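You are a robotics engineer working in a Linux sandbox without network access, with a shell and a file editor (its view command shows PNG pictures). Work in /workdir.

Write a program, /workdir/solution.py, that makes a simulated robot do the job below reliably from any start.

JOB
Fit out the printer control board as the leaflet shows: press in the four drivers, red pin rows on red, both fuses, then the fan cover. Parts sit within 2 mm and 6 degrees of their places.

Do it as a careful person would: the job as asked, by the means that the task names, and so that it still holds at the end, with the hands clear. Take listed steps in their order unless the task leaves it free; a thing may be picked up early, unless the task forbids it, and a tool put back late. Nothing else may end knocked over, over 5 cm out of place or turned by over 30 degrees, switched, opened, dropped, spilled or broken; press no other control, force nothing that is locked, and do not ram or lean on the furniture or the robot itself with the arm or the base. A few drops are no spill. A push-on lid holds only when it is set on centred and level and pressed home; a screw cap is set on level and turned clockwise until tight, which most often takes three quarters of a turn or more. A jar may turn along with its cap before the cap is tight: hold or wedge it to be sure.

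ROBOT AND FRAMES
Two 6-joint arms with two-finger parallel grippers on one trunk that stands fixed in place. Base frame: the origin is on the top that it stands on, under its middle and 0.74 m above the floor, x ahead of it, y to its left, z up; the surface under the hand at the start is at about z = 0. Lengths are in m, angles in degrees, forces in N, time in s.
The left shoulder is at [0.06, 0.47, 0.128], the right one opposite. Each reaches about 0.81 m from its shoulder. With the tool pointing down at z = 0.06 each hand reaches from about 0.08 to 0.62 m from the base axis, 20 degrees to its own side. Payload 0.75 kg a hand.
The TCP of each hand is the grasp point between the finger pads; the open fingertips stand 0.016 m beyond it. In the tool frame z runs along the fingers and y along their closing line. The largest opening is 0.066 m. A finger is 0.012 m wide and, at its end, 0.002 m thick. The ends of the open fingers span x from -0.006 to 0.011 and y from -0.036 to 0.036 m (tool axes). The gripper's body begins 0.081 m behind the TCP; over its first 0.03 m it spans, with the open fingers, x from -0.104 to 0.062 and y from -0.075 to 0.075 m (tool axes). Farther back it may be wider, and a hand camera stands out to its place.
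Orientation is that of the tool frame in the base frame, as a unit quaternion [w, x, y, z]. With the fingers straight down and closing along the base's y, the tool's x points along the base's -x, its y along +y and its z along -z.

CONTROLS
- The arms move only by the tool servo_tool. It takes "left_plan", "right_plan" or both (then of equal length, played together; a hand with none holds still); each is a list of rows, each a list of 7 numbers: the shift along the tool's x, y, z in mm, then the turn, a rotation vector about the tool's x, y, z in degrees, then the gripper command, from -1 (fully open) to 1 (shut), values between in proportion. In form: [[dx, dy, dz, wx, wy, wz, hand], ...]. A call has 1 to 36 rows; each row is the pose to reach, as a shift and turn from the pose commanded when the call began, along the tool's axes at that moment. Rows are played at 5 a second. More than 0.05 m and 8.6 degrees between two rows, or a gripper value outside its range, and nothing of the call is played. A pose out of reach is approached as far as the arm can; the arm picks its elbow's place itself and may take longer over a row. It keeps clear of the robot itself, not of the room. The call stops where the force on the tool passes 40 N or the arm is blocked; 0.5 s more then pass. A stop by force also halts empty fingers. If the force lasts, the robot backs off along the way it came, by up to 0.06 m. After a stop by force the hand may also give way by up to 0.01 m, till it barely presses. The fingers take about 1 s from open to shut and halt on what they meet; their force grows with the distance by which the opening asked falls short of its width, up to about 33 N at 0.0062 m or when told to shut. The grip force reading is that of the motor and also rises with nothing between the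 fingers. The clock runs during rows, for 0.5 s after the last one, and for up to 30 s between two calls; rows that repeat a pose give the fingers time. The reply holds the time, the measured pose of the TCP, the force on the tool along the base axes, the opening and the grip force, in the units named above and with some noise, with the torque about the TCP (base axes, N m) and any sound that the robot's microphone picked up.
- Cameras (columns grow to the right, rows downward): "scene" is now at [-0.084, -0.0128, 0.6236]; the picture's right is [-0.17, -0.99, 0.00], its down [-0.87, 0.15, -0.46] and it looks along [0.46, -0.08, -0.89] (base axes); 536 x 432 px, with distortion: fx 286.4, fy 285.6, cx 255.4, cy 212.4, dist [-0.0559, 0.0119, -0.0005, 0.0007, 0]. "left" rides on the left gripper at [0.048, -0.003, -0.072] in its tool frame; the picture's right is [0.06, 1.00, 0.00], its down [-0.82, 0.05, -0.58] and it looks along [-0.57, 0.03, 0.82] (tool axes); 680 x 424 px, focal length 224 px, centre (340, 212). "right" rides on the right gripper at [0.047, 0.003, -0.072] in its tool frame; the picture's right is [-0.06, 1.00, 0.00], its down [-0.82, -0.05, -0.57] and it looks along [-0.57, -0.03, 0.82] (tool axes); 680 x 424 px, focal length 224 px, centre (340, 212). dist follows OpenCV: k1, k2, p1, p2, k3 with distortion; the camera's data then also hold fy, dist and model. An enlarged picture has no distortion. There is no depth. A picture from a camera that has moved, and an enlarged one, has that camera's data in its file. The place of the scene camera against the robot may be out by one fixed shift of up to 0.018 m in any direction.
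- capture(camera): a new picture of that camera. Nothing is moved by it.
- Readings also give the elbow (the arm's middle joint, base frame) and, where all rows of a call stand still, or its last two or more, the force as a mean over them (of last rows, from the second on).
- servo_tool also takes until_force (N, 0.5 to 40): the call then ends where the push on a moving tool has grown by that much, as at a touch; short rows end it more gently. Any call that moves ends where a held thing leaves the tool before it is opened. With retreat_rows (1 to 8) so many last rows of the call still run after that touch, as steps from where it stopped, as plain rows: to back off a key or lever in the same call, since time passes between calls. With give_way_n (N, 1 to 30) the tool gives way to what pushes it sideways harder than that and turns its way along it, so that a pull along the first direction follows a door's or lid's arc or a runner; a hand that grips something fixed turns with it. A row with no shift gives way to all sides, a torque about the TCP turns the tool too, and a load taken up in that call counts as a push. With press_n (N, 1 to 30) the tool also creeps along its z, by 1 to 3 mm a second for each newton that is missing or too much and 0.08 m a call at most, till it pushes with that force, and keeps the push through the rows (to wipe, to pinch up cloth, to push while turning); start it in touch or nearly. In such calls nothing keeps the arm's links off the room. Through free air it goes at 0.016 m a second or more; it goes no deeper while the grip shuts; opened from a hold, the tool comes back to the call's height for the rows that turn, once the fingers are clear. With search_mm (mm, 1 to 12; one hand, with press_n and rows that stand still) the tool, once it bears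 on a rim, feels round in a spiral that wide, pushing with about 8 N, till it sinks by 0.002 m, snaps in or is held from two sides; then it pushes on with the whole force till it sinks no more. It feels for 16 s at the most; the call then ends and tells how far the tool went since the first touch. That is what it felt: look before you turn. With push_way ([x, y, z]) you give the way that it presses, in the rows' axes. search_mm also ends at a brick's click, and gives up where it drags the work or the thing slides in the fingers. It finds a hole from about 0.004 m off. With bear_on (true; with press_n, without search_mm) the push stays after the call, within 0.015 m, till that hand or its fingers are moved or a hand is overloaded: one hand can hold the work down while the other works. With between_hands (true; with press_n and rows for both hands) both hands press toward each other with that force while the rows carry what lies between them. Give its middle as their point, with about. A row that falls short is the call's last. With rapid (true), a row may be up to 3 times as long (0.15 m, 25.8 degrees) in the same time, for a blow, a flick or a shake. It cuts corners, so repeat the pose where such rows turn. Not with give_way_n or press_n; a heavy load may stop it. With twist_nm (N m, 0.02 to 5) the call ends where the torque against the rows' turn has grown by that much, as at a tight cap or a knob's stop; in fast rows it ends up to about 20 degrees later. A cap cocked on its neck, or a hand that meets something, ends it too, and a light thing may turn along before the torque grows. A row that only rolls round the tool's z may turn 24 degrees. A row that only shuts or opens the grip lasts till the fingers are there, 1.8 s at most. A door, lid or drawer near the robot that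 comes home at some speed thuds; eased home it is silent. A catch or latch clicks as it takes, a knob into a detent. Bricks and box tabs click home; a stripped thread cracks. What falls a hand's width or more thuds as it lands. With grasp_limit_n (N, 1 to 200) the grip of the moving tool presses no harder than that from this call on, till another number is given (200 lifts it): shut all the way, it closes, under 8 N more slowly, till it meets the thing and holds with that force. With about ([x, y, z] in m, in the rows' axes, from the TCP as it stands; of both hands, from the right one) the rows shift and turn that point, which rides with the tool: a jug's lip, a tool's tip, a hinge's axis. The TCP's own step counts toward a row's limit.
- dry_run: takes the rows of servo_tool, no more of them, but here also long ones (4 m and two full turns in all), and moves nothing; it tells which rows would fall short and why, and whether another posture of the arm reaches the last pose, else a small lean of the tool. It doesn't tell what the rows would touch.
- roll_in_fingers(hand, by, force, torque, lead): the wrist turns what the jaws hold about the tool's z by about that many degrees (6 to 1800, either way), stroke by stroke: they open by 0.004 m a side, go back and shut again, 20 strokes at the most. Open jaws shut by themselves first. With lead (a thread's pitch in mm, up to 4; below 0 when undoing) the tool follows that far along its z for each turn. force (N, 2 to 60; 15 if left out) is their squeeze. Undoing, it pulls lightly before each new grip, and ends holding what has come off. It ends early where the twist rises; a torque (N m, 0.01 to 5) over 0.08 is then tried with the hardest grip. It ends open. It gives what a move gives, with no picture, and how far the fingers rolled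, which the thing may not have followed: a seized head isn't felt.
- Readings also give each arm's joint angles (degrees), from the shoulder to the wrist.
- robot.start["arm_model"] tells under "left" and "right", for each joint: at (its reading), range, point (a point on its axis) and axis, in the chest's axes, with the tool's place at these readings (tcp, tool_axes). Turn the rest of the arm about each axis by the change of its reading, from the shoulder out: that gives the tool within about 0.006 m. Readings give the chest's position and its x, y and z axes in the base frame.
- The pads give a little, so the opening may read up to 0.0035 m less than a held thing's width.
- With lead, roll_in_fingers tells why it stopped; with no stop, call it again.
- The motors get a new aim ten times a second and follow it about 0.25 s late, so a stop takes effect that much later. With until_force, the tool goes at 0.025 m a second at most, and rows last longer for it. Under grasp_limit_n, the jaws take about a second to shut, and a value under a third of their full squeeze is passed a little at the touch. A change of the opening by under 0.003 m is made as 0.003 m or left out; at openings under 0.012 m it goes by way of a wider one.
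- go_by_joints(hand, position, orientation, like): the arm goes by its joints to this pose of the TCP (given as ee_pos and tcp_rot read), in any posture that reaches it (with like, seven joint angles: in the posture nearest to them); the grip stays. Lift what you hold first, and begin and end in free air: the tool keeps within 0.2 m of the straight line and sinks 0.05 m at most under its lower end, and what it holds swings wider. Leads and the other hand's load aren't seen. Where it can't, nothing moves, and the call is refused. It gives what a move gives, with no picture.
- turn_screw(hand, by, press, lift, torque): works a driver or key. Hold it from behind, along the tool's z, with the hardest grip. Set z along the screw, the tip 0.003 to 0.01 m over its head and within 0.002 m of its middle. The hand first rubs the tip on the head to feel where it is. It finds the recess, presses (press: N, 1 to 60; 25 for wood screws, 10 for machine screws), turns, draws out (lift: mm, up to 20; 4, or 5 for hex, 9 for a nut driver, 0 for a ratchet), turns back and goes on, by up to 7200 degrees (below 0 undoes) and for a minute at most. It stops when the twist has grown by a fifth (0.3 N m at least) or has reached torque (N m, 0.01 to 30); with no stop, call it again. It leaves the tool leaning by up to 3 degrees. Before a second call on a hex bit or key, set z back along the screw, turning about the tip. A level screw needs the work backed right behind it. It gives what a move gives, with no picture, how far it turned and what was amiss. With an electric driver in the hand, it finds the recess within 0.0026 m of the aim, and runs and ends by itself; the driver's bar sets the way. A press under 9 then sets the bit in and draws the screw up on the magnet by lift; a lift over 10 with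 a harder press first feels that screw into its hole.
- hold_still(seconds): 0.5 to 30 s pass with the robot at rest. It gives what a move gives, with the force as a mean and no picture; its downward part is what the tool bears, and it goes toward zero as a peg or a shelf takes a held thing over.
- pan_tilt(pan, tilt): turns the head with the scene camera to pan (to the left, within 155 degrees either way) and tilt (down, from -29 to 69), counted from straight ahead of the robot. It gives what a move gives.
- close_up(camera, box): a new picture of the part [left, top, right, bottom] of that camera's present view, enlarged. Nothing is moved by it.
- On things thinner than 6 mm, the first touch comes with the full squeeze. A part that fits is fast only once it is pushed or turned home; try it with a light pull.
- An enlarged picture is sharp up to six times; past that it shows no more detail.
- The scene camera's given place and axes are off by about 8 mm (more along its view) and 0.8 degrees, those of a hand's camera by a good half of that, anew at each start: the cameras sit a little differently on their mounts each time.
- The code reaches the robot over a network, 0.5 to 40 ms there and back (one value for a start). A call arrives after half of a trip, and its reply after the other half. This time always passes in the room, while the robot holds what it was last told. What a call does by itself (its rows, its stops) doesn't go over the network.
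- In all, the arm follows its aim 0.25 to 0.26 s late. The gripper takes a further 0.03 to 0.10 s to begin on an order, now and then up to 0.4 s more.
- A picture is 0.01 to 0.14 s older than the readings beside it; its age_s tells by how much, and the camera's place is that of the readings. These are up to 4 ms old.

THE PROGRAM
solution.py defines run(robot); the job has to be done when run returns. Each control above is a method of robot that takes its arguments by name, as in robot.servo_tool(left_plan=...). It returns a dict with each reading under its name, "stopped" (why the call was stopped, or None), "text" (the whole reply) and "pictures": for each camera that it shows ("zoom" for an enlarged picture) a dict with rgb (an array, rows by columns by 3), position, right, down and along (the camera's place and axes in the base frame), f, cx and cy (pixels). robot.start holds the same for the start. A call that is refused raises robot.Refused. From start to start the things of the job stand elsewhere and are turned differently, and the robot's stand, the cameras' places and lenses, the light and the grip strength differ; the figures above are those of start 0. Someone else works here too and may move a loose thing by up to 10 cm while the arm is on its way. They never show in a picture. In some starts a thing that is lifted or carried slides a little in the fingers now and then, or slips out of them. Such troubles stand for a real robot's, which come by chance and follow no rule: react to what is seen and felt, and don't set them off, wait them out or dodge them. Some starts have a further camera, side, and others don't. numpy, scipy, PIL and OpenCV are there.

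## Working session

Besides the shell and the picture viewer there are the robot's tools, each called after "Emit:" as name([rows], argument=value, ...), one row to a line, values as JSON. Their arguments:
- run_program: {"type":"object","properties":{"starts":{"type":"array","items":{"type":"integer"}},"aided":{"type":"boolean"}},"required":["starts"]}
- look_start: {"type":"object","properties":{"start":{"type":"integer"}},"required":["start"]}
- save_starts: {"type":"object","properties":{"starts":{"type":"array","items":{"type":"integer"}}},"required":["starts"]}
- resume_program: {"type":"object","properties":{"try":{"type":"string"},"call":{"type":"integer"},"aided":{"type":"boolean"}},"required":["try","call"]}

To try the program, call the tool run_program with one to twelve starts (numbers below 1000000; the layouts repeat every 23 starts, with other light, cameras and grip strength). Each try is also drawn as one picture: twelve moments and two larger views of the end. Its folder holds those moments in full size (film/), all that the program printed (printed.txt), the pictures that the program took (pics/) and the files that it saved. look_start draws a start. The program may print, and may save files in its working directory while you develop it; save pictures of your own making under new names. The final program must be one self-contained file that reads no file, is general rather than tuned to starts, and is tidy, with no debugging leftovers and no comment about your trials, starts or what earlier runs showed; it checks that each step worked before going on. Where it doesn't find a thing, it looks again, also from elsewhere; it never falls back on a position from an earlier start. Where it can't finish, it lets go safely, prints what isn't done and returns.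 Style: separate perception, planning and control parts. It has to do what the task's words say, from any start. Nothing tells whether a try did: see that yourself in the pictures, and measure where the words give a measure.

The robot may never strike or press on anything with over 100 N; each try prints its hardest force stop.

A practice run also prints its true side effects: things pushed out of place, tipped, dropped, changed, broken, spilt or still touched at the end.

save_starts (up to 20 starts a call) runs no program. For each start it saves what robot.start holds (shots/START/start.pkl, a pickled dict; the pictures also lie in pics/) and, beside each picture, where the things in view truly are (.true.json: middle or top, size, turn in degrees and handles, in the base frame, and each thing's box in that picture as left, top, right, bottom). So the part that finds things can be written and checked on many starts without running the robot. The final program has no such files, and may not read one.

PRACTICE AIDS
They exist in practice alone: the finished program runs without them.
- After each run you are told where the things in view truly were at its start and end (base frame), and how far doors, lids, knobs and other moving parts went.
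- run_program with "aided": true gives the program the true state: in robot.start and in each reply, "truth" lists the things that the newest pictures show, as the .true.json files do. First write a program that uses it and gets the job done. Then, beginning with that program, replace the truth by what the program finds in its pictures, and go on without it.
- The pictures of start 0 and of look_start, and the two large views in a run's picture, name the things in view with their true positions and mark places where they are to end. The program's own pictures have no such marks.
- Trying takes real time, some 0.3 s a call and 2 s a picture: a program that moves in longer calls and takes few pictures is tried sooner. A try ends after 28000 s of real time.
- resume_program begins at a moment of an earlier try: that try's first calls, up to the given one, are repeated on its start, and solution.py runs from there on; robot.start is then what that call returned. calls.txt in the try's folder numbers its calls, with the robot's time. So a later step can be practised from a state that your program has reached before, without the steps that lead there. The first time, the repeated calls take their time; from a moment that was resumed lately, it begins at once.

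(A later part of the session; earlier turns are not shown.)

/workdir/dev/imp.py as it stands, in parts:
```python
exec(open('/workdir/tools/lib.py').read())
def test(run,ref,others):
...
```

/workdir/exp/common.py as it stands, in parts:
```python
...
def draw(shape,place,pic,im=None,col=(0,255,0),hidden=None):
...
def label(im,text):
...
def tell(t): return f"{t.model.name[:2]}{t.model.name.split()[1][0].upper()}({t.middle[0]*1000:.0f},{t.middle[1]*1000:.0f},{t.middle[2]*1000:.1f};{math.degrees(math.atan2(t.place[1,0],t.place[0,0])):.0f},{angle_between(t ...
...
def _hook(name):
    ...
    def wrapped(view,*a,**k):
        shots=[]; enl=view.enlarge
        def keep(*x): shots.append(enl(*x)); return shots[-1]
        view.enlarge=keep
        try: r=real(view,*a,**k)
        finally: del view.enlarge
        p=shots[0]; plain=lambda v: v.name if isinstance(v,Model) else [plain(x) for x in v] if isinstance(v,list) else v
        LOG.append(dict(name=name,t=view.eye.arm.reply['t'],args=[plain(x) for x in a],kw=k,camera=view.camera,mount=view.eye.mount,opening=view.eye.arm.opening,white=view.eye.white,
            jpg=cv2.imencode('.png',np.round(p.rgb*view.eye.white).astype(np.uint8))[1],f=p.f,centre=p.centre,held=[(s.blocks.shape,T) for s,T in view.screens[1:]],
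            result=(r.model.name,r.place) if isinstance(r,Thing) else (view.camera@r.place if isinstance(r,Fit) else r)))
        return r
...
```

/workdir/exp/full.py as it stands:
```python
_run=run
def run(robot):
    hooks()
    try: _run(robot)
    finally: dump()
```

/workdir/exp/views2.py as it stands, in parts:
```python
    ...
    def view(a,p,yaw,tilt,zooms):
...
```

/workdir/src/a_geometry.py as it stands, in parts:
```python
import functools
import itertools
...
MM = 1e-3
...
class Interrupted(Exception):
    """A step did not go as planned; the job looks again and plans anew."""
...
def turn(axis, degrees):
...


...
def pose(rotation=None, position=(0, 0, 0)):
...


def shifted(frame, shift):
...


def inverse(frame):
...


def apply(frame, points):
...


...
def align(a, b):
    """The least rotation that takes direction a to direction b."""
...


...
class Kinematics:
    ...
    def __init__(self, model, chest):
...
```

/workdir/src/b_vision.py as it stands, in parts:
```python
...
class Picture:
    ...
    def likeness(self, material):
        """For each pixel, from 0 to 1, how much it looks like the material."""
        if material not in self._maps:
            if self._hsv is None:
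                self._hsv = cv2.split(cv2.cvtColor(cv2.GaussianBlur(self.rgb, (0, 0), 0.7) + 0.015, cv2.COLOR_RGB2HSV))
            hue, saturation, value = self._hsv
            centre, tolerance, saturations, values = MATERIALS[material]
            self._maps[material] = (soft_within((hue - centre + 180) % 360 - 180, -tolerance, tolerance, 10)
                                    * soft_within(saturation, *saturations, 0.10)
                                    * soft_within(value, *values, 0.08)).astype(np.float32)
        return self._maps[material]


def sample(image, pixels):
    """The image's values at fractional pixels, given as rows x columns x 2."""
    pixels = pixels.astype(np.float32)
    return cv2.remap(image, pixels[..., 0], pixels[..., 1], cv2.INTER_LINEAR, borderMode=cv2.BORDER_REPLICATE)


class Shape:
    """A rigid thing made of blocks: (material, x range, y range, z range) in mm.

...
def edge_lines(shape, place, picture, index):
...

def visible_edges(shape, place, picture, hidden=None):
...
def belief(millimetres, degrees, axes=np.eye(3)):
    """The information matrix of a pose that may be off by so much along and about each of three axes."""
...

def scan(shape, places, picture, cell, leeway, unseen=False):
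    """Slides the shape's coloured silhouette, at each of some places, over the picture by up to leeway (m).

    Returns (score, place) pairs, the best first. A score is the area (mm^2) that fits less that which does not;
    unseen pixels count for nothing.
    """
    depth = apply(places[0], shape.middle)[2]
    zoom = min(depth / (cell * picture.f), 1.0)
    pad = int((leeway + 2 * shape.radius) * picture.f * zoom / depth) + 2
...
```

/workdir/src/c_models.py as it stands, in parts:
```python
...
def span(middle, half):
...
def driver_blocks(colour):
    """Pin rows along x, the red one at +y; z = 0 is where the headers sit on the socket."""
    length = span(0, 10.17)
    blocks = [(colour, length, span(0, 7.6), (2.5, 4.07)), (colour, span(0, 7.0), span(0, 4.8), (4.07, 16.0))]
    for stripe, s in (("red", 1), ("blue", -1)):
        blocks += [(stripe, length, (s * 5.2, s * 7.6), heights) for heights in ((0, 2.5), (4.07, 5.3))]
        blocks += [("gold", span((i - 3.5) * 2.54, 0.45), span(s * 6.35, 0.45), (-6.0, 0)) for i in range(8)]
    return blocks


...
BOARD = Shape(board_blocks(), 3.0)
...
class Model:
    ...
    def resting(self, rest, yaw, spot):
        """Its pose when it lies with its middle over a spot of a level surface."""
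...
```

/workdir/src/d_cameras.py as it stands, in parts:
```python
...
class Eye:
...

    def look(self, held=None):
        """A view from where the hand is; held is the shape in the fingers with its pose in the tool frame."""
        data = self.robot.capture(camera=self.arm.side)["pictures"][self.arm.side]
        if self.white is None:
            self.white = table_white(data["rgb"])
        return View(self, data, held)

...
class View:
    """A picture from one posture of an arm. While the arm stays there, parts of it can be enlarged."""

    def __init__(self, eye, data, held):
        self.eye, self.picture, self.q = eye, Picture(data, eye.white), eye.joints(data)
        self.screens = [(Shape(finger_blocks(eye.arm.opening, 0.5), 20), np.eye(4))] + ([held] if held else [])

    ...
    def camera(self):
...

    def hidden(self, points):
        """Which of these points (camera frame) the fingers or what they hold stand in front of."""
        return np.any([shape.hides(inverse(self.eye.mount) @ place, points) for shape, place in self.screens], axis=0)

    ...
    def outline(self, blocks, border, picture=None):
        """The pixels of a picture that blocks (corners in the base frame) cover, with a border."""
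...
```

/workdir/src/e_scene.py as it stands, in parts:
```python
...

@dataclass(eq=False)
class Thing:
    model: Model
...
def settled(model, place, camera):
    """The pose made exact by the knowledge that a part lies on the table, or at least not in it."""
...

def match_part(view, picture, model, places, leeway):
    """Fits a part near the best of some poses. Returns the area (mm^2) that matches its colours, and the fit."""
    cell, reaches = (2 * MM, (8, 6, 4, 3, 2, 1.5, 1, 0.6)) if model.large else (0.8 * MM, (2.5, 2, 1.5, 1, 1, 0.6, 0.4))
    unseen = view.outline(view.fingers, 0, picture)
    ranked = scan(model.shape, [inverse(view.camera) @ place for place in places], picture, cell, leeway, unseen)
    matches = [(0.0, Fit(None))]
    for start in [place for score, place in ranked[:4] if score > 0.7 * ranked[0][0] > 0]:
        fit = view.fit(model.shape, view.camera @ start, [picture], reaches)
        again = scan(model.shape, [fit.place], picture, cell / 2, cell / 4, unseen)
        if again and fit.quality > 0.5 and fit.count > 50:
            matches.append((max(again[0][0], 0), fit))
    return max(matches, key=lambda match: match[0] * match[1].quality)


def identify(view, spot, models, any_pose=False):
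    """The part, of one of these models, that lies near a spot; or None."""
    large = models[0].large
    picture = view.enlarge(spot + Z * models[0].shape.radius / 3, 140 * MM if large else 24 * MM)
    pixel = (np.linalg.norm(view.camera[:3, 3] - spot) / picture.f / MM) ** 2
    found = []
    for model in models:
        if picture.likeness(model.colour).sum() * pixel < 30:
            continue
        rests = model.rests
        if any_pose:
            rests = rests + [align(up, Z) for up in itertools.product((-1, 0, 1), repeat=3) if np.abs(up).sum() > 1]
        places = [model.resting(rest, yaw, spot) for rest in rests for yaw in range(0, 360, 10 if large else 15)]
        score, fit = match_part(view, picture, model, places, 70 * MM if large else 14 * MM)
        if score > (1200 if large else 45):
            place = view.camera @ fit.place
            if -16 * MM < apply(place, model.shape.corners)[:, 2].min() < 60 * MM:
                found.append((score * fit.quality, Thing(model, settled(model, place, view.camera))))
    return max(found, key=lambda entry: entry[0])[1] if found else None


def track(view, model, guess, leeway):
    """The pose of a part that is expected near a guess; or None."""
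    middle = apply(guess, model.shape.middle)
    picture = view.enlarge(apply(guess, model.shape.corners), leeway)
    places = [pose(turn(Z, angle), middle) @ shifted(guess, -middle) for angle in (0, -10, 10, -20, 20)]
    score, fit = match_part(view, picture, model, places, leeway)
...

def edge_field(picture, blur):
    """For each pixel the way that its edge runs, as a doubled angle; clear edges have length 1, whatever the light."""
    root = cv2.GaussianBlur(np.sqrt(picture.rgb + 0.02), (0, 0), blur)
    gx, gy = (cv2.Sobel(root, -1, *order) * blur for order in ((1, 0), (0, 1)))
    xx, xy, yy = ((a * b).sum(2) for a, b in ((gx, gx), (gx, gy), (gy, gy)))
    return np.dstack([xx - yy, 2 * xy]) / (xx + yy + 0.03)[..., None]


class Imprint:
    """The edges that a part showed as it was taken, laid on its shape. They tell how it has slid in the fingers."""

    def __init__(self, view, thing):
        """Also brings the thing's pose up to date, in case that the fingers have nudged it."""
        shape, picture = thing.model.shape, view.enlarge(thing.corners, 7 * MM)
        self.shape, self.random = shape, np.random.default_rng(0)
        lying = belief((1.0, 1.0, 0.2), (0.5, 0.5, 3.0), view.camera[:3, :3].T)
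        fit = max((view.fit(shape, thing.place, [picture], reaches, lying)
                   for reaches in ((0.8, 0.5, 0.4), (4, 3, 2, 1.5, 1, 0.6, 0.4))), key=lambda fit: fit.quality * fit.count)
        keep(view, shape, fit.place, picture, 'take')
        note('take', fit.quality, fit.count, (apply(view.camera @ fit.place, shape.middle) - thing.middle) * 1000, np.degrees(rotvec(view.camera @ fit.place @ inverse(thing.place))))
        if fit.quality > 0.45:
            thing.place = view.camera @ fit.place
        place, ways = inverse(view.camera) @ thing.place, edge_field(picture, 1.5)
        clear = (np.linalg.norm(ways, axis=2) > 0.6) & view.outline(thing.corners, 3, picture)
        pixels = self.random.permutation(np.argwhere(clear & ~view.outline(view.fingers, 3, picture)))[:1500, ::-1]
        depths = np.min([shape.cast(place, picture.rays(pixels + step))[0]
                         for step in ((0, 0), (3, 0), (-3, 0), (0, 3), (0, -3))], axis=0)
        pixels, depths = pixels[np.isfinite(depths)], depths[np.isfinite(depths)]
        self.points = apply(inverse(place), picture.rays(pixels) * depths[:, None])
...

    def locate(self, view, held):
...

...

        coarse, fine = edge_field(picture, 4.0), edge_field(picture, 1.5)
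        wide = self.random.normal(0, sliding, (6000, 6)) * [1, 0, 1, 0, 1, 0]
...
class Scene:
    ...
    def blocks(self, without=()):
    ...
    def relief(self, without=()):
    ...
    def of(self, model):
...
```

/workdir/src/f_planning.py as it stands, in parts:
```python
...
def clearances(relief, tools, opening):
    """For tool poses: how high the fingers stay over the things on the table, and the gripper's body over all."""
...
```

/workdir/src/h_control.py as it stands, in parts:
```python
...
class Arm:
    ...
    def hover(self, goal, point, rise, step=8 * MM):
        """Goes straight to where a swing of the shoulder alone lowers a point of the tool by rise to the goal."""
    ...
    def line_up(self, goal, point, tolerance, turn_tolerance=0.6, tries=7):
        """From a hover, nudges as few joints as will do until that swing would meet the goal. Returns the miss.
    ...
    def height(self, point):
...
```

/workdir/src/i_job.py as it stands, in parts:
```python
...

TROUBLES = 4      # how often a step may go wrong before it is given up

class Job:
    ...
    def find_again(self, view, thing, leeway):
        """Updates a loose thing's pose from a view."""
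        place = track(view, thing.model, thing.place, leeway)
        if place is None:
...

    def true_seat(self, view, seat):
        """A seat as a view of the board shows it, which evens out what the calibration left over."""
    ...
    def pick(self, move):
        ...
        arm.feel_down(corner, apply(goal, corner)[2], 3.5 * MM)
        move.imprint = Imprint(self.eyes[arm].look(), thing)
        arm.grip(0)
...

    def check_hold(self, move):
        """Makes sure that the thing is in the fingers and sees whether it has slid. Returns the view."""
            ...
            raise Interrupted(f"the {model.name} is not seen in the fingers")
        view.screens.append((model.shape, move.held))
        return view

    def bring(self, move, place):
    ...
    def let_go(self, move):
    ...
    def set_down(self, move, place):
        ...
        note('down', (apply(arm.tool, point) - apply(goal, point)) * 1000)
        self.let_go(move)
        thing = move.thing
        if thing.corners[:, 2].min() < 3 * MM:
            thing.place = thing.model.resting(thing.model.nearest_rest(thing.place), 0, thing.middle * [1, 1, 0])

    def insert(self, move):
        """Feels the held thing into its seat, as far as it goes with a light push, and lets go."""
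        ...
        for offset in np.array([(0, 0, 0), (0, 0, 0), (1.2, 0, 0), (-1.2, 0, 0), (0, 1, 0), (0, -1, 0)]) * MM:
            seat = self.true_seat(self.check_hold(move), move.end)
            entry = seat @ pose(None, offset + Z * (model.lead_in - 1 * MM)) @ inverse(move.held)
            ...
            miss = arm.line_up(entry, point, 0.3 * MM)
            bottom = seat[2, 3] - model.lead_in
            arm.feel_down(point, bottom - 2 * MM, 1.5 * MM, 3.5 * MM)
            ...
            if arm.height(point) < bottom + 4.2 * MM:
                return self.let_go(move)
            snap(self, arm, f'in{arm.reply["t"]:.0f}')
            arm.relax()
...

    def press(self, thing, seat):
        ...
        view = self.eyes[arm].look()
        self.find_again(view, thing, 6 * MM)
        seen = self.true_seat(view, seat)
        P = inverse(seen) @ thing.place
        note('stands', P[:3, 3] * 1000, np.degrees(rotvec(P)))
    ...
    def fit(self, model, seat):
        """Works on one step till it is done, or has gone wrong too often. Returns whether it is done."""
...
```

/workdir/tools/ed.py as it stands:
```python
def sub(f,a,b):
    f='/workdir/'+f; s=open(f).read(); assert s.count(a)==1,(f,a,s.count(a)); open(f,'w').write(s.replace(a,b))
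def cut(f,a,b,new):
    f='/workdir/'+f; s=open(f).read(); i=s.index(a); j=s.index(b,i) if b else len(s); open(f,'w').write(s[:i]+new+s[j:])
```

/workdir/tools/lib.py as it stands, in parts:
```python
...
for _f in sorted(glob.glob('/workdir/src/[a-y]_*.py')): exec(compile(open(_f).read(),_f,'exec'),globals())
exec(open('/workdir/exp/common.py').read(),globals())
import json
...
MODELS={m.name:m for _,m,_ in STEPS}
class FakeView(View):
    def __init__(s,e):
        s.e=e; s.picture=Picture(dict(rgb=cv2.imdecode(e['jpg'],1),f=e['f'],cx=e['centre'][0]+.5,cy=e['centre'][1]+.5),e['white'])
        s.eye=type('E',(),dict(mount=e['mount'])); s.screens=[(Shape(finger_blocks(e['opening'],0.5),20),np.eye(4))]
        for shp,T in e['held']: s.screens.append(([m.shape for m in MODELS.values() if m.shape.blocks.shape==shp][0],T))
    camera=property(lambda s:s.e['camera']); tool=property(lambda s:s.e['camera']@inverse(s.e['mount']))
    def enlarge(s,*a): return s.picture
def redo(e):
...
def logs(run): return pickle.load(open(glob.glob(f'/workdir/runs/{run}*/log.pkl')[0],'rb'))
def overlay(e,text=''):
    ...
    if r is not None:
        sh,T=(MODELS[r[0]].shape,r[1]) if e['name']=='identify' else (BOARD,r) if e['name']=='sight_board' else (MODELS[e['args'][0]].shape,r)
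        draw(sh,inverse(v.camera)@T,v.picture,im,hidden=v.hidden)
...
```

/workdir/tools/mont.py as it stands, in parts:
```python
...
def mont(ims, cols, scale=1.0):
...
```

View /workdir/v/a.png

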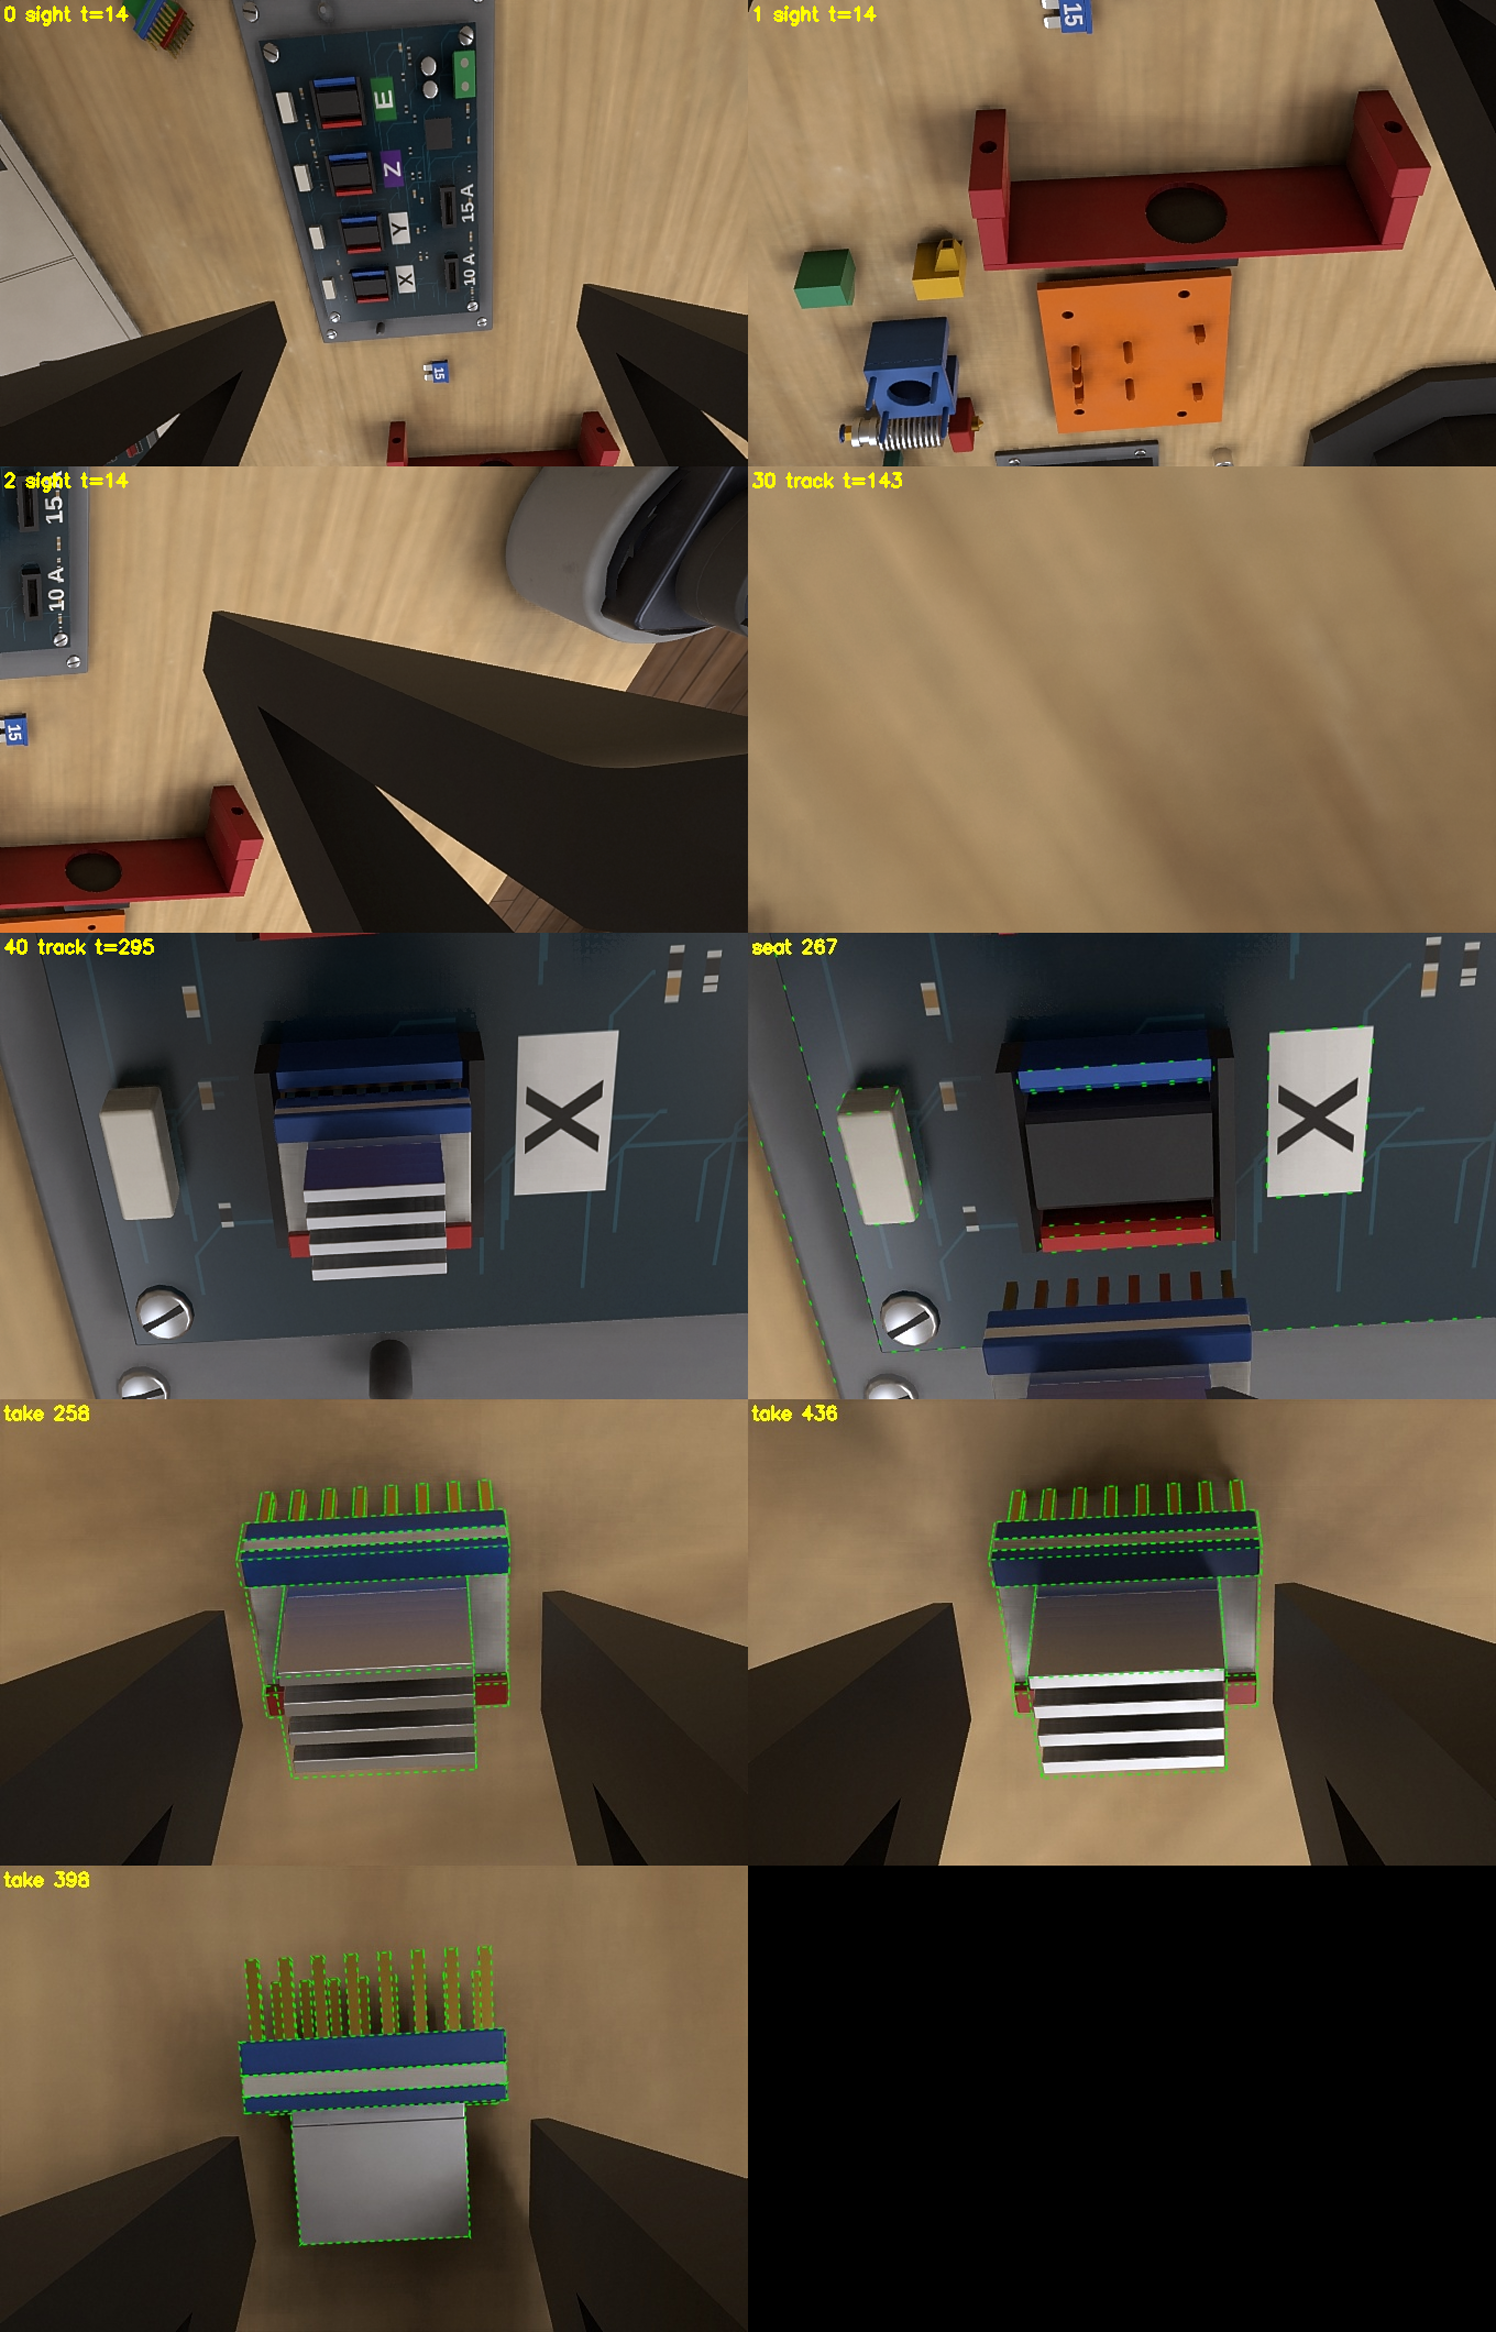

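```bash
cd /workdir; cat > /tmp/p.py <<'E'
exec(open('/workdir/tools/ed.py').read())
sub('src/c_models.py','''    blocks = [(colour, length, span(0, 7.6), (2.5, 4.07)), (colour, span(0, 7.0), span(0, 4.8), (4.07, 16.0))]
''','''    blocks = [(colour, length, span(0, 7.6), (2.5, 4.07)), ("dark?", span(0, 6.8), span(0, 3.6), (4.07, 15.5))]
    blocks += [(colour, span(0, 7.0), span(y, 0.6), (4.07, 16.0)) for y in (-4.2, -1.4, 1.4, 4.2)]
''')
cut('src/e_scene.py','def edge_field','class Imprint','')
sub('src/b_vision.py','''def scan(''','''def edge_field(picture, blur):
    """For each pixel the way that its edge runs, as a doubled angle; clear edges have length 1, whatever the light."""
    root = cv2.GaussianBlur(np.sqrt(picture.rgb + 0.02), (0, 0), blur)
    gx, gy = (cv2.Sobel(root, -1, *order) * blur for order in ((1, 0), (0, 1)))
    xx, xy, yy = ((a * b).sum(2) for a, b in ((gx, gx), (gx, gy), (gy, gy)))
    return np.dstack([xx - yy, 2 * xy]) / (xx + yy + 0.03)[..., None]


def edge_support(shape, place, picture, hidden):
    """How well, up to 1, the picture's edges bear out a shape's pose. Colours play no part in it."""
    index = visible_edges(shape, place, picture, hidden).index
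    if len(index) < 30:
        return 0.0
    _, pixels, normals = edge_lines(shape, place, picture, index)
    ways = np.column_stack([normals[:, 0] ** 2 - normals[:, 1] ** 2, 2 * normals[:, 0] * normals[:, 1]])
    return float(np.sum(sample(edge_field(picture, 1.5), pixels[None])[0] * ways, 1).mean())


def scan(''')
E
python3 /tmp/p.py
cat > dev/sup.py <<'E'
exec(open('/workdir/tools/lib.py').read())
ims=[]
for run in ('028','032','033'):
    L=logs(run); out=[]
    B=[e['result'] for e in L if e['name']=='sight_board' and e['result'] is not None][-1]
    for i,e in enumerate(L):
        if e['name']=='track' and len(e['args'])==3:
            v=FakeView(e); v.screens.append((BOARD,inverse(v.tool)@B)); m=MODELS[e['args'][0]]
            p=track(v,m,*e['args'][1:])
            if p is None:
                f=v.fit(m.shape,e['args'][1],[v.picture],(2.5,2,1.5,1,1,0.6,0.4),belief(1.5,5)); q=v.camera@f.place
            else: q=p
            s=edge_support(m.shape,inverse(v.camera)@q,v.picture,v.hidden); w=edge_support(m.shape,inverse(v.camera)@shifted(q,np.array([0.0015,0.0015,0])),v.picture,v.hidden)
            out.append(f"{i}{m.name[:1]}{m.name.split()[1][0]}:{'ok' if p is not None else 'NO'} {s:.2f}/{w:.2f}")
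            if (run,i) in (('033',40),('033',39),('032',29),('032',30)): ims.append(label(draw(m.shape,inverse(v.camera)@q,v.picture,hidden=v.hidden),f'{run} {i}'))
    print(run,' | '.join(out))
cv2.imwrite('v/a.png',mont(ims,2,1.1))
E
python3 dev/sup.py
```

```text
028 29wd:NO -0.00/0.00 | 37wd:ok 0.71/0.07 | 40wd:ok 0.86/0.21 | 56rf:ok 0.79/0.34 | 65fc:ok 0.92/0.43 | 68fc:ok 0.86/0.27 | 72fc:ok 0.89/0.21 | 74fc:ok 0.90/0.21
032 32rf:ok 0.78/0.33 | 33rf:ok 0.77/0.03 | 34rf:ok 0.84/-0.04 | 35bf:ok 0.81/0.03
033 30wd:NO 0.00/0.00 | 38wd:ok 0.73/0.15 | 39wd:ok 0.77/0.17 | 40wd:ok 0.87/0.25 | 54wd:ok 0.70/0.07 | 55wd:ok 0.80/0.25 | 56wd:ok 0.83/0.35 | 70wd:ok 0.84/0.38 | 82wd:ok 0.84/0.35
```

```bash
cd /workdir; cat > /tmp/p.py <<'E'
exec(open('/workdir/tools/ed.py').read())
cut('src/e_scene.py','def match_part','class Imprint','''def match_part(view, picture, model, places, leeway):
    """Fits a part near the best of some poses.

    Returns the area (mm^2) that matches its colours, the support of its edges and its pose in the base frame.
    """
    cell, reaches = (2 * MM, (8, 6, 4, 3, 2, 1.5, 1, 0.6)) if model.large else (0.8 * MM, (2.5, 2, 1.5, 1, 1, 0.6, 0.4))
    unseen = view.outline(view.fingers, 0, picture)
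    ranked = scan(model.shape, [inverse(view.camera) @ place for place in places], picture, cell, leeway, unseen)
    starts = [view.camera @ place for score, place in ranked[:5] if score > 0.7 * ranked[0][0] > 0]
    matches = [(0.0, 0.0, None)]
    for start in starts + places[:len(places) < 10]:
        place = view.fit(model.shape, start, [picture], reaches).place
        again = scan(model.shape, [place], picture, cell / 2, cell / 4, unseen)
        if again:
            matches.append((again[0][0], edge_support(model.shape, place, picture, view.hidden), view.camera @ place))
    return max(matches, key=lambda match: max(match[0], 10) * match[1] ** 3)


def identify(view, spot, models, any_pose=False):
    """The part, of one of these models, that lies near a spot; or None."""
    large = models[0].large
    picture = view.enlarge(spot + Z * models[0].shape.radius / 3, 140 * MM if large else 24 * MM)
    pixel = (np.linalg.norm(view.camera[:3, 3] - spot) / picture.f / MM) ** 2
    found = []
    for model in models:
        if picture.likeness(model.colour).sum() * pixel < 30:
            continue
        rests = model.rests
        if any_pose:
            rests = rests + [align(up, Z) for up in itertools.product((-1, 0, 1), repeat=3) if np.abs(up).sum() > 1]
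        places = [model.resting(rest, yaw, spot) for rest in rests for yaw in range(0, 360, 10 if large else 15)]
        area, support, place = match_part(view, picture, model, places, 70 * MM if large else 14 * MM)
        if DEBUG: DEBUG.append(f'{model.name[:2]}{model.name.split()[1][0]} {area:.0f} {support:.2f}')
        if area > (1200 if large else 35) and support > 0.5:
            if -16 * MM < apply(place, model.shape.corners)[:, 2].min() < 60 * MM:
                found.append((area * support, Thing(model, settled(model, place, view.camera))))
    return max(found, key=lambda entry: entry[0])[1] if found else None


def track(view, model, guess, leeway):
    """The pose of a part that is expected near a guess; or None."""
    middle = apply(guess, model.shape.middle)
    picture = view.enlarge(apply(guess, model.shape.corners), leeway)
    places = [pose(turn(Z, angle), middle) @ shifted(guess, -middle) for angle in (0, -10, 10, -20, 20)]
    _, support, place = match_part(view, picture, model, places, leeway)
    return place if support > 0.52 else None


''')
sub('src/e_scene.py','@dataclass(eq=False)\nclass Thing','DEBUG = []\n@dataclass(eq=False)\nclass Thing')
sub('src/b_vision.py','''def edge_field(picture, blur):
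    """For each pixel the way that its edge runs, as a doubled angle; clear edges have length 1, whatever the light."""
    root = cv2.GaussianBlur(np.sqrt(picture.rgb + 0.02), (0, 0), blur)
    gx, gy = (cv2.Sobel(root, -1, *order) * blur for order in ((1, 0), (0, 1)))
    xx, xy, yy = ((a * b).sum(2) for a, b in ((gx, gx), (gx, gy), (gy, gy)))
    return np.dstack([xx - yy, 2 * xy]) / (xx + yy + 0.03)[..., None]


''','')
sub('src/b_vision.py','''        return self._maps[material]
''','''        return self._maps[material]

    def edges(self, blur=1.5):
        """For each pixel the way that its edge runs, as a doubled angle; clear edges have length 1 in any light."""
        if blur not in self._maps:
            root = cv2.GaussianBlur(np.sqrt(self.rgb + 0.02), (0, 0), blur)
            gx, gy = (cv2.Sobel(root, -1, *order) * blur for order in ((1, 0), (0, 1)))
            xx, xy, yy = ((a * b).sum(2) for a, b in ((gx, gx), (gx, gy), (gy, gy)))
            self._maps[blur] = np.dstack([xx - yy, 2 * xy]) / (xx + yy + 0.03)[..., None]
        return self._maps[blur]
''')
sub('src/b_vision.py','edge_field(picture, 1.5)','picture.edges()')
sub('src/e_scene.py','thing.place, edge_field(picture, 1.5)','thing.place, picture.edges()')
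sub('src/e_scene.py','edge_field(picture, 4.0), edge_field(picture, 1.5)','picture.edges(4.0), picture.edges()')
E
python3 /tmp/p.py
cat > dev/idf.py <<'E'
exec(open('/workdir/tools/lib.py').read())
for run in sys.argv[1:]:
    L=logs(run); print(run); n=0
    for i,e in enumerate(L):
        if e['name']=='identify' and e['t']<200:
            DEBUG[:]=['']; t0=time.process_time(); v,r=redo(e)
            old=e['result'] and tell(Thing(MODELS[e['result'][0]],e['result'][1]))
            print(i,np.round(e['args'][0][:2]*1000),r and tell(r),'' if (r and tell(r))==old else f'OLD {old}',' | '.join(DEBUG),round(time.process_time()-t0,1))
E
python3 dev/idf.py 033 025_start12 | cut -c1-200
```

```text
033
18 [287.  99.] blF(291,98,2.2;-180,87) OLD blF(291,98,2.2;0,87)  | whd 0 0.00 | blf 118 0.62 0.3
19 [292. 175.] faC(246,178,24.0;-14,90)   | fac 1786 0.82 0.4
20 [377. 375.] None   | whd 29 0.13 | ref 193 0.16 0.7
21 [365. 232.] None   | whd 0 0.00 | grd 0 0.00 | ref 0 0.00 0.5
22 [ 408. -118.] grD(407,-116,7.5;-141,105)   | whd 66 0.65 | grd 272 0.65 | ref 0 0.00 1.2
23 [363. 238.] None   0.0
24 [423. 242.] None   0.0
25 [365. 235.] None   | ref 0 0.00 0.1
26 [ 140. -158.] whD(138,-161,7.5;151,105)   | whd 202 0.75 | ref 0 0.00 0.4
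27 [ 390. -183.] reF(394,-186,2.2;135,87) OLD reF(394,-186,2.2;-45,87)  | whd 0 0.00 | ref 105 0.74 0.4
28 [ 324. -170.] puD(328,-171,7.5;70,105) OLD puD(328,-172,7.5;70,105)  | pud 190 0.74 0.3
29 [ 405. -223.] whD(405,-222,7.5;114,105) OLD whD(405,-221,7.5;113,105)  | whd 273 0.70 0.6
31 [ 390. -183.] reF(394,-186,2.2;135,87) OLD reF(395,-186,2.2;135,87)  | whd 0 0.00 | ref 101 0.75 | blf 0 0.00 0.6
32 [ 324. -170.] puD(329,-171,7.5;70,105)   | pud 185 0.76 | blf 16 0.55 0.3
33 [  67. -163.] whD(68,-165,7.5;157,105)   | whd 222 0.73 | blf 9 0.03 0.7
34 [ 405. -223.] whD(405,-221,7.5;114,105) OLD whD(405,-221,7.5;113,105)  | whd 274 0.70 | blf 28 0.13 0.8
35 [ 411. -119.] grD(408,-117,7.5;-142,105) OLD grD(406,-119,11.2;-13,106)  | grd 194 0.63 | blf 14 0.53 0.5
36 [287.  99.] blF(291,98,2.2;0,87) OLD blF(291,98,2.2;-180,87)  | blf 119 0.61 0.1
37 [292. 175.] faC(246,178,24.0;164,90)   | fac 1791 0.82 0.3
025_start12
18 [423. 237.] None   | grd 183 0.04 0.8
19 [376. 372.] None   | whd 32 0.18 | ref 203 0.20 | blf 0 0.00 0.7
20 [550. 380.] None   | whd 131 0.16 | grd 161 0.16 | ref -8 0.04 | blf -9 0.05 2.1
21 [421. 233.] None   | grd 126 0.03 0.5
22 [337.  90.] None   | whd 0 0.00 | ref 141 0.23 0.3
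23 [421. 240.] None   | grd 112 0.09 | blf 0 0.00 0.5
24 [562.   6.] None   | whd 71 0.08 | grd 0 0.00 | ref 33 0.05 | blf 42 0.08 1.0
25 [208.   1.] faC(270,45,29.0;119,0) OLD faC(270,45,29.0;-61,0)  | fac 5449 0.78 0.6
26 [550. -17.] None   | whd 149 0.08 | grd 0 0.00 | ref 56 0.24 | blf 19 0.05 1.5
27 [  59. -126.] grD(65,-124,7.5;92,105)   | grd 232 0.66 | ref 0 0.00 | blf 8 0.20 0.5
28 [ 180. -209.] blF(180,-214,2.2;117,87) OLD blF(180,-214,2.2;-63,87)  | whd 0 0.00 | blf 158 0.78 0.5
29 [ 537. -224.] None   | whd 70 0.12 | ref 22 0.13 1.1
30 [ 452. -186.] puD(456,-184,7.5;116,105) OLD puD(458,-184,4.4;116,105)  | whd 0 0.00 | pud 309 0.59 0.8
31 [ 546. -189.] None   | whd 130 0.06 | ref 82 0.10 1.1
32 [ 546. -165.] None   | whd 84 0.07 | ref 106 0.01 0.9
33 [ 467. -119.] reF(475,-116,2.2;-170,87) OLD reF(478,-116,-2.4;9,85)  | whd 0 0.00 | ref 152 0.72 0.4
34 [ 540. -157.] None   | whd 101 0.07 0.5
35 [ 537. -217.] None   | whd 92 0.06 0.5
36 [ 547. -156.] None   | whd 0 0.00 0.6
```

```bash
cd /workdir; cat > /tmp/p.py <<'E'
exec(open('/workdir/tools/ed.py').read())
sub('src/d_cameras.py','''    def look(self, held=None):
        """A view from where the hand is; held is the shape in the fingers with its pose in the tool frame."""''','''    def look(self):''')
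sub('src/d_cameras.py','View(self, data, held)','View(self, data)')
sub('src/d_cameras.py','def __init__(self, eye, data, held):','def __init__(self, eye, data):')
sub('src/d_cameras.py',' np.eye(4))] + ([held] if held else [])',' np.eye(4))]')
sub('src/d_cameras.py','''    def hidden(self, points):
        """Which of these points (camera frame) the fingers or what they hold stand in front of."""''','''    def past(self, shape, place):
        """The same view, knowing that a shape at a pose of the base frame may stand in the way."""
        view = copy.copy(self)
        view.screens = self.screens + [(shape, inverse(self.tool) @ place)]
        return view

    def hidden(self, points):
        """Which of these points (camera frame) the fingers or other screens stand in front of."""''')
sub('src/a_geometry.py','import functools','import copy\nimport functools')
sub('src/i_job.py','''        view.screens.append((model.shape, move.held))
        return view
''','''        return view.past(model.shape, view.tool @ move.held)
''')
sub('src/i_job.py','place = track(view, thing.model, thing.place, leeway)','place = track(view.past(BOARD, self.scene.board), thing.model, thing.place, leeway)')
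sub('src/i_job.py','Imprint(self.eyes[arm].look(), thing)','Imprint(self.eyes[arm].look().past(BOARD, self.scene.board), thing)')
cut('src/i_job.py','            seat = self.true_seat(self.check_hold(move), move.end)','            bottom = ','''            for rise in (5 * MM, 3 * MM):
                seat = self.true_seat(self.check_hold(move), move.end)
                entry = seat @ pose(None, offset + Z * (model.lead_in - 1 * MM)) @ inverse(move.held)
                if min(clearances(self.scene.relief(), seat @ inverse(move.held), move.grasps.opening)) < -3 * MM:
                    raise Interrupted(f"the {model.name} has slid too far in the fingers")
                point = apply(move.held, [0, 0, -model.lead_in])
                if arm.height(point) > seat[2, 3] + 8 * MM:
                    arm.hover(entry, point, 4.5 * MM, 5 * MM)
                miss = arm.line_up(entry, point, 0.3 * MM if rise < 4 * MM else 0.8 * MM)
''')
sub('src/i_job.py','''                return self.let_go(move)
''','''                self.let_go(move)
                move.thing.place = shifted(move.end, Z * 2.5 * MM)
                return
''')
sub('src/i_job.py','''        self.find_again(view, thing, 6 * MM)
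        seen = self.true_seat(view, seat)
''','''        self.find_again(view, thing, 6 * MM)
        seen = self.true_seat(view.past(model.shape, thing.place), seat)
''')
sub('src/i_job.py','    def insert(self, move):','''    def insert(self, move):''')
sub('exp/common.py',"held=[(s.blocks.shape,T) for s,T in view.screens[1:]]","held=[(s.blocks.shape,T) for s,T in view.screens[1:]]")
sub('tools/lib.py',"[m.shape for m in MODELS.values() if m.shape.blocks.shape==shp][0]","([m.shape for m in MODELS.values() if m.shape.blocks.shape==shp]+[BOARD])[0]")
sub('src/i_job.py','TROUBLES = 4 ','TROUBLES = 3 ')
E
python3 /tmp/p.py; ./build.sh exp/full.py
```

```text
1977 solution.py
```

Emit:
run_program(starts=[0])

```text
start 0: the program ran to its end; ended at 1395 s after 1061 calls; force stops 0; side effects: head leaflet was pushed out of place; picture: runs/034_start0/film.png
truly, at the start (base frame, m): white motor driver middle [0.406, -0.221, 0.008], turned -156.0 degrees; white motor driver middle [0.138, -0.162, 0.008], turned -119.0 degrees; purple motor driver middle [0.329, -0.172, 0.008], turned 161.0 degrees; green motor driver middle [0.407, -0.117, 0.008], turned -51.0 degrees; red blade fuse middle [0.395, -0.186, 0.002], turned -135.0 degrees; blue blade fuse middle [0.292, 0.098, 0.002], turned -90.0 degrees; fan cover middle [0.246, 0.178, 0.024], turned 178.0 degrees; control board leaflet middle [0.598, -0.006, 0.133], turned -86.0 degrees; yellow air duct middle [0.364, 0.231, 0.011], turned -90.0 degrees; green air duct middle [0.42, 0.241, 0.011], turned -90.0 degrees; fuse holder middle [0.235, -0.198, 0.006], turned -90.0 degrees; fan shroud middle [0.39, 0.31, 0.023], turned -90.0 degrees; carriage front plate middle [0.27, 0.325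, 0.014], turned -90.0 degrees; hot end middle [0.403, 0.375, 0.011], turned -90.0 degrees
truly, at the end (base frame, m): white motor driver middle [0.328, -0.014, 0.025], turned -90.0 degrees; purple motor driver middle [0.328, -0.046, 0.025], turned -90.0 degrees; green motor driver middle [0.328, -0.078, 0.025], turned -90.0 degrees; red blade fuse middle [0.276, 0.015, 0.022], turned 90.0 degrees; fan cover middle [0.29, -0.033, 0.044], turned 64.0 degrees; wheel spacer middle [0.217, 0.449, 0.005], turned 90.0 degrees; carriage front plate middle [0.27, 0.325, 0.014], turned -90.0 degrees; wheel spacer middle [0.217, 0.493, 0.005], turned 90.0 degrees; carriage back plate middle [0.31, 0.515, 0.027], turned -90.0 degrees; hot end middle [0.403, 0.375, 0.011], turned -90.0 degrees; wheel spacer middle [0.217, 0.537, 0.005], turned 90.0 degrees; hot end clamp middle [0.425, 0.44, 0.013], turned -90.0 degrees; fan shroud middle [0.39, 0.31, 0.023], turned -90.0 degrees; wheel spacer middle [0.217, 0.581, 0.005], turned 90.0 degrees; hot end fan middle [0.425, 0.515, 0.005], turned -90.0 degrees; yellow air duct middle [0.364, 0.231, 0.011], turned -90.0 degrees
Looking again: the right arm stopped: stopped in row 2 (right hand): the held thing left the tool; the commanded pose is now the measured one
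Looking again: the right arm stopped: stopped in row 6 (right hand): the held thing left the tool; the commanded pose is now the measured one
Looking again: the right arm stopped: stopped in row 25 (right hand): the held thing left the tool; the commanded pose is now the measured one
Looking again: the fan cover was not found
Looking again: the fan cover was not found
Not done: fan cover
```

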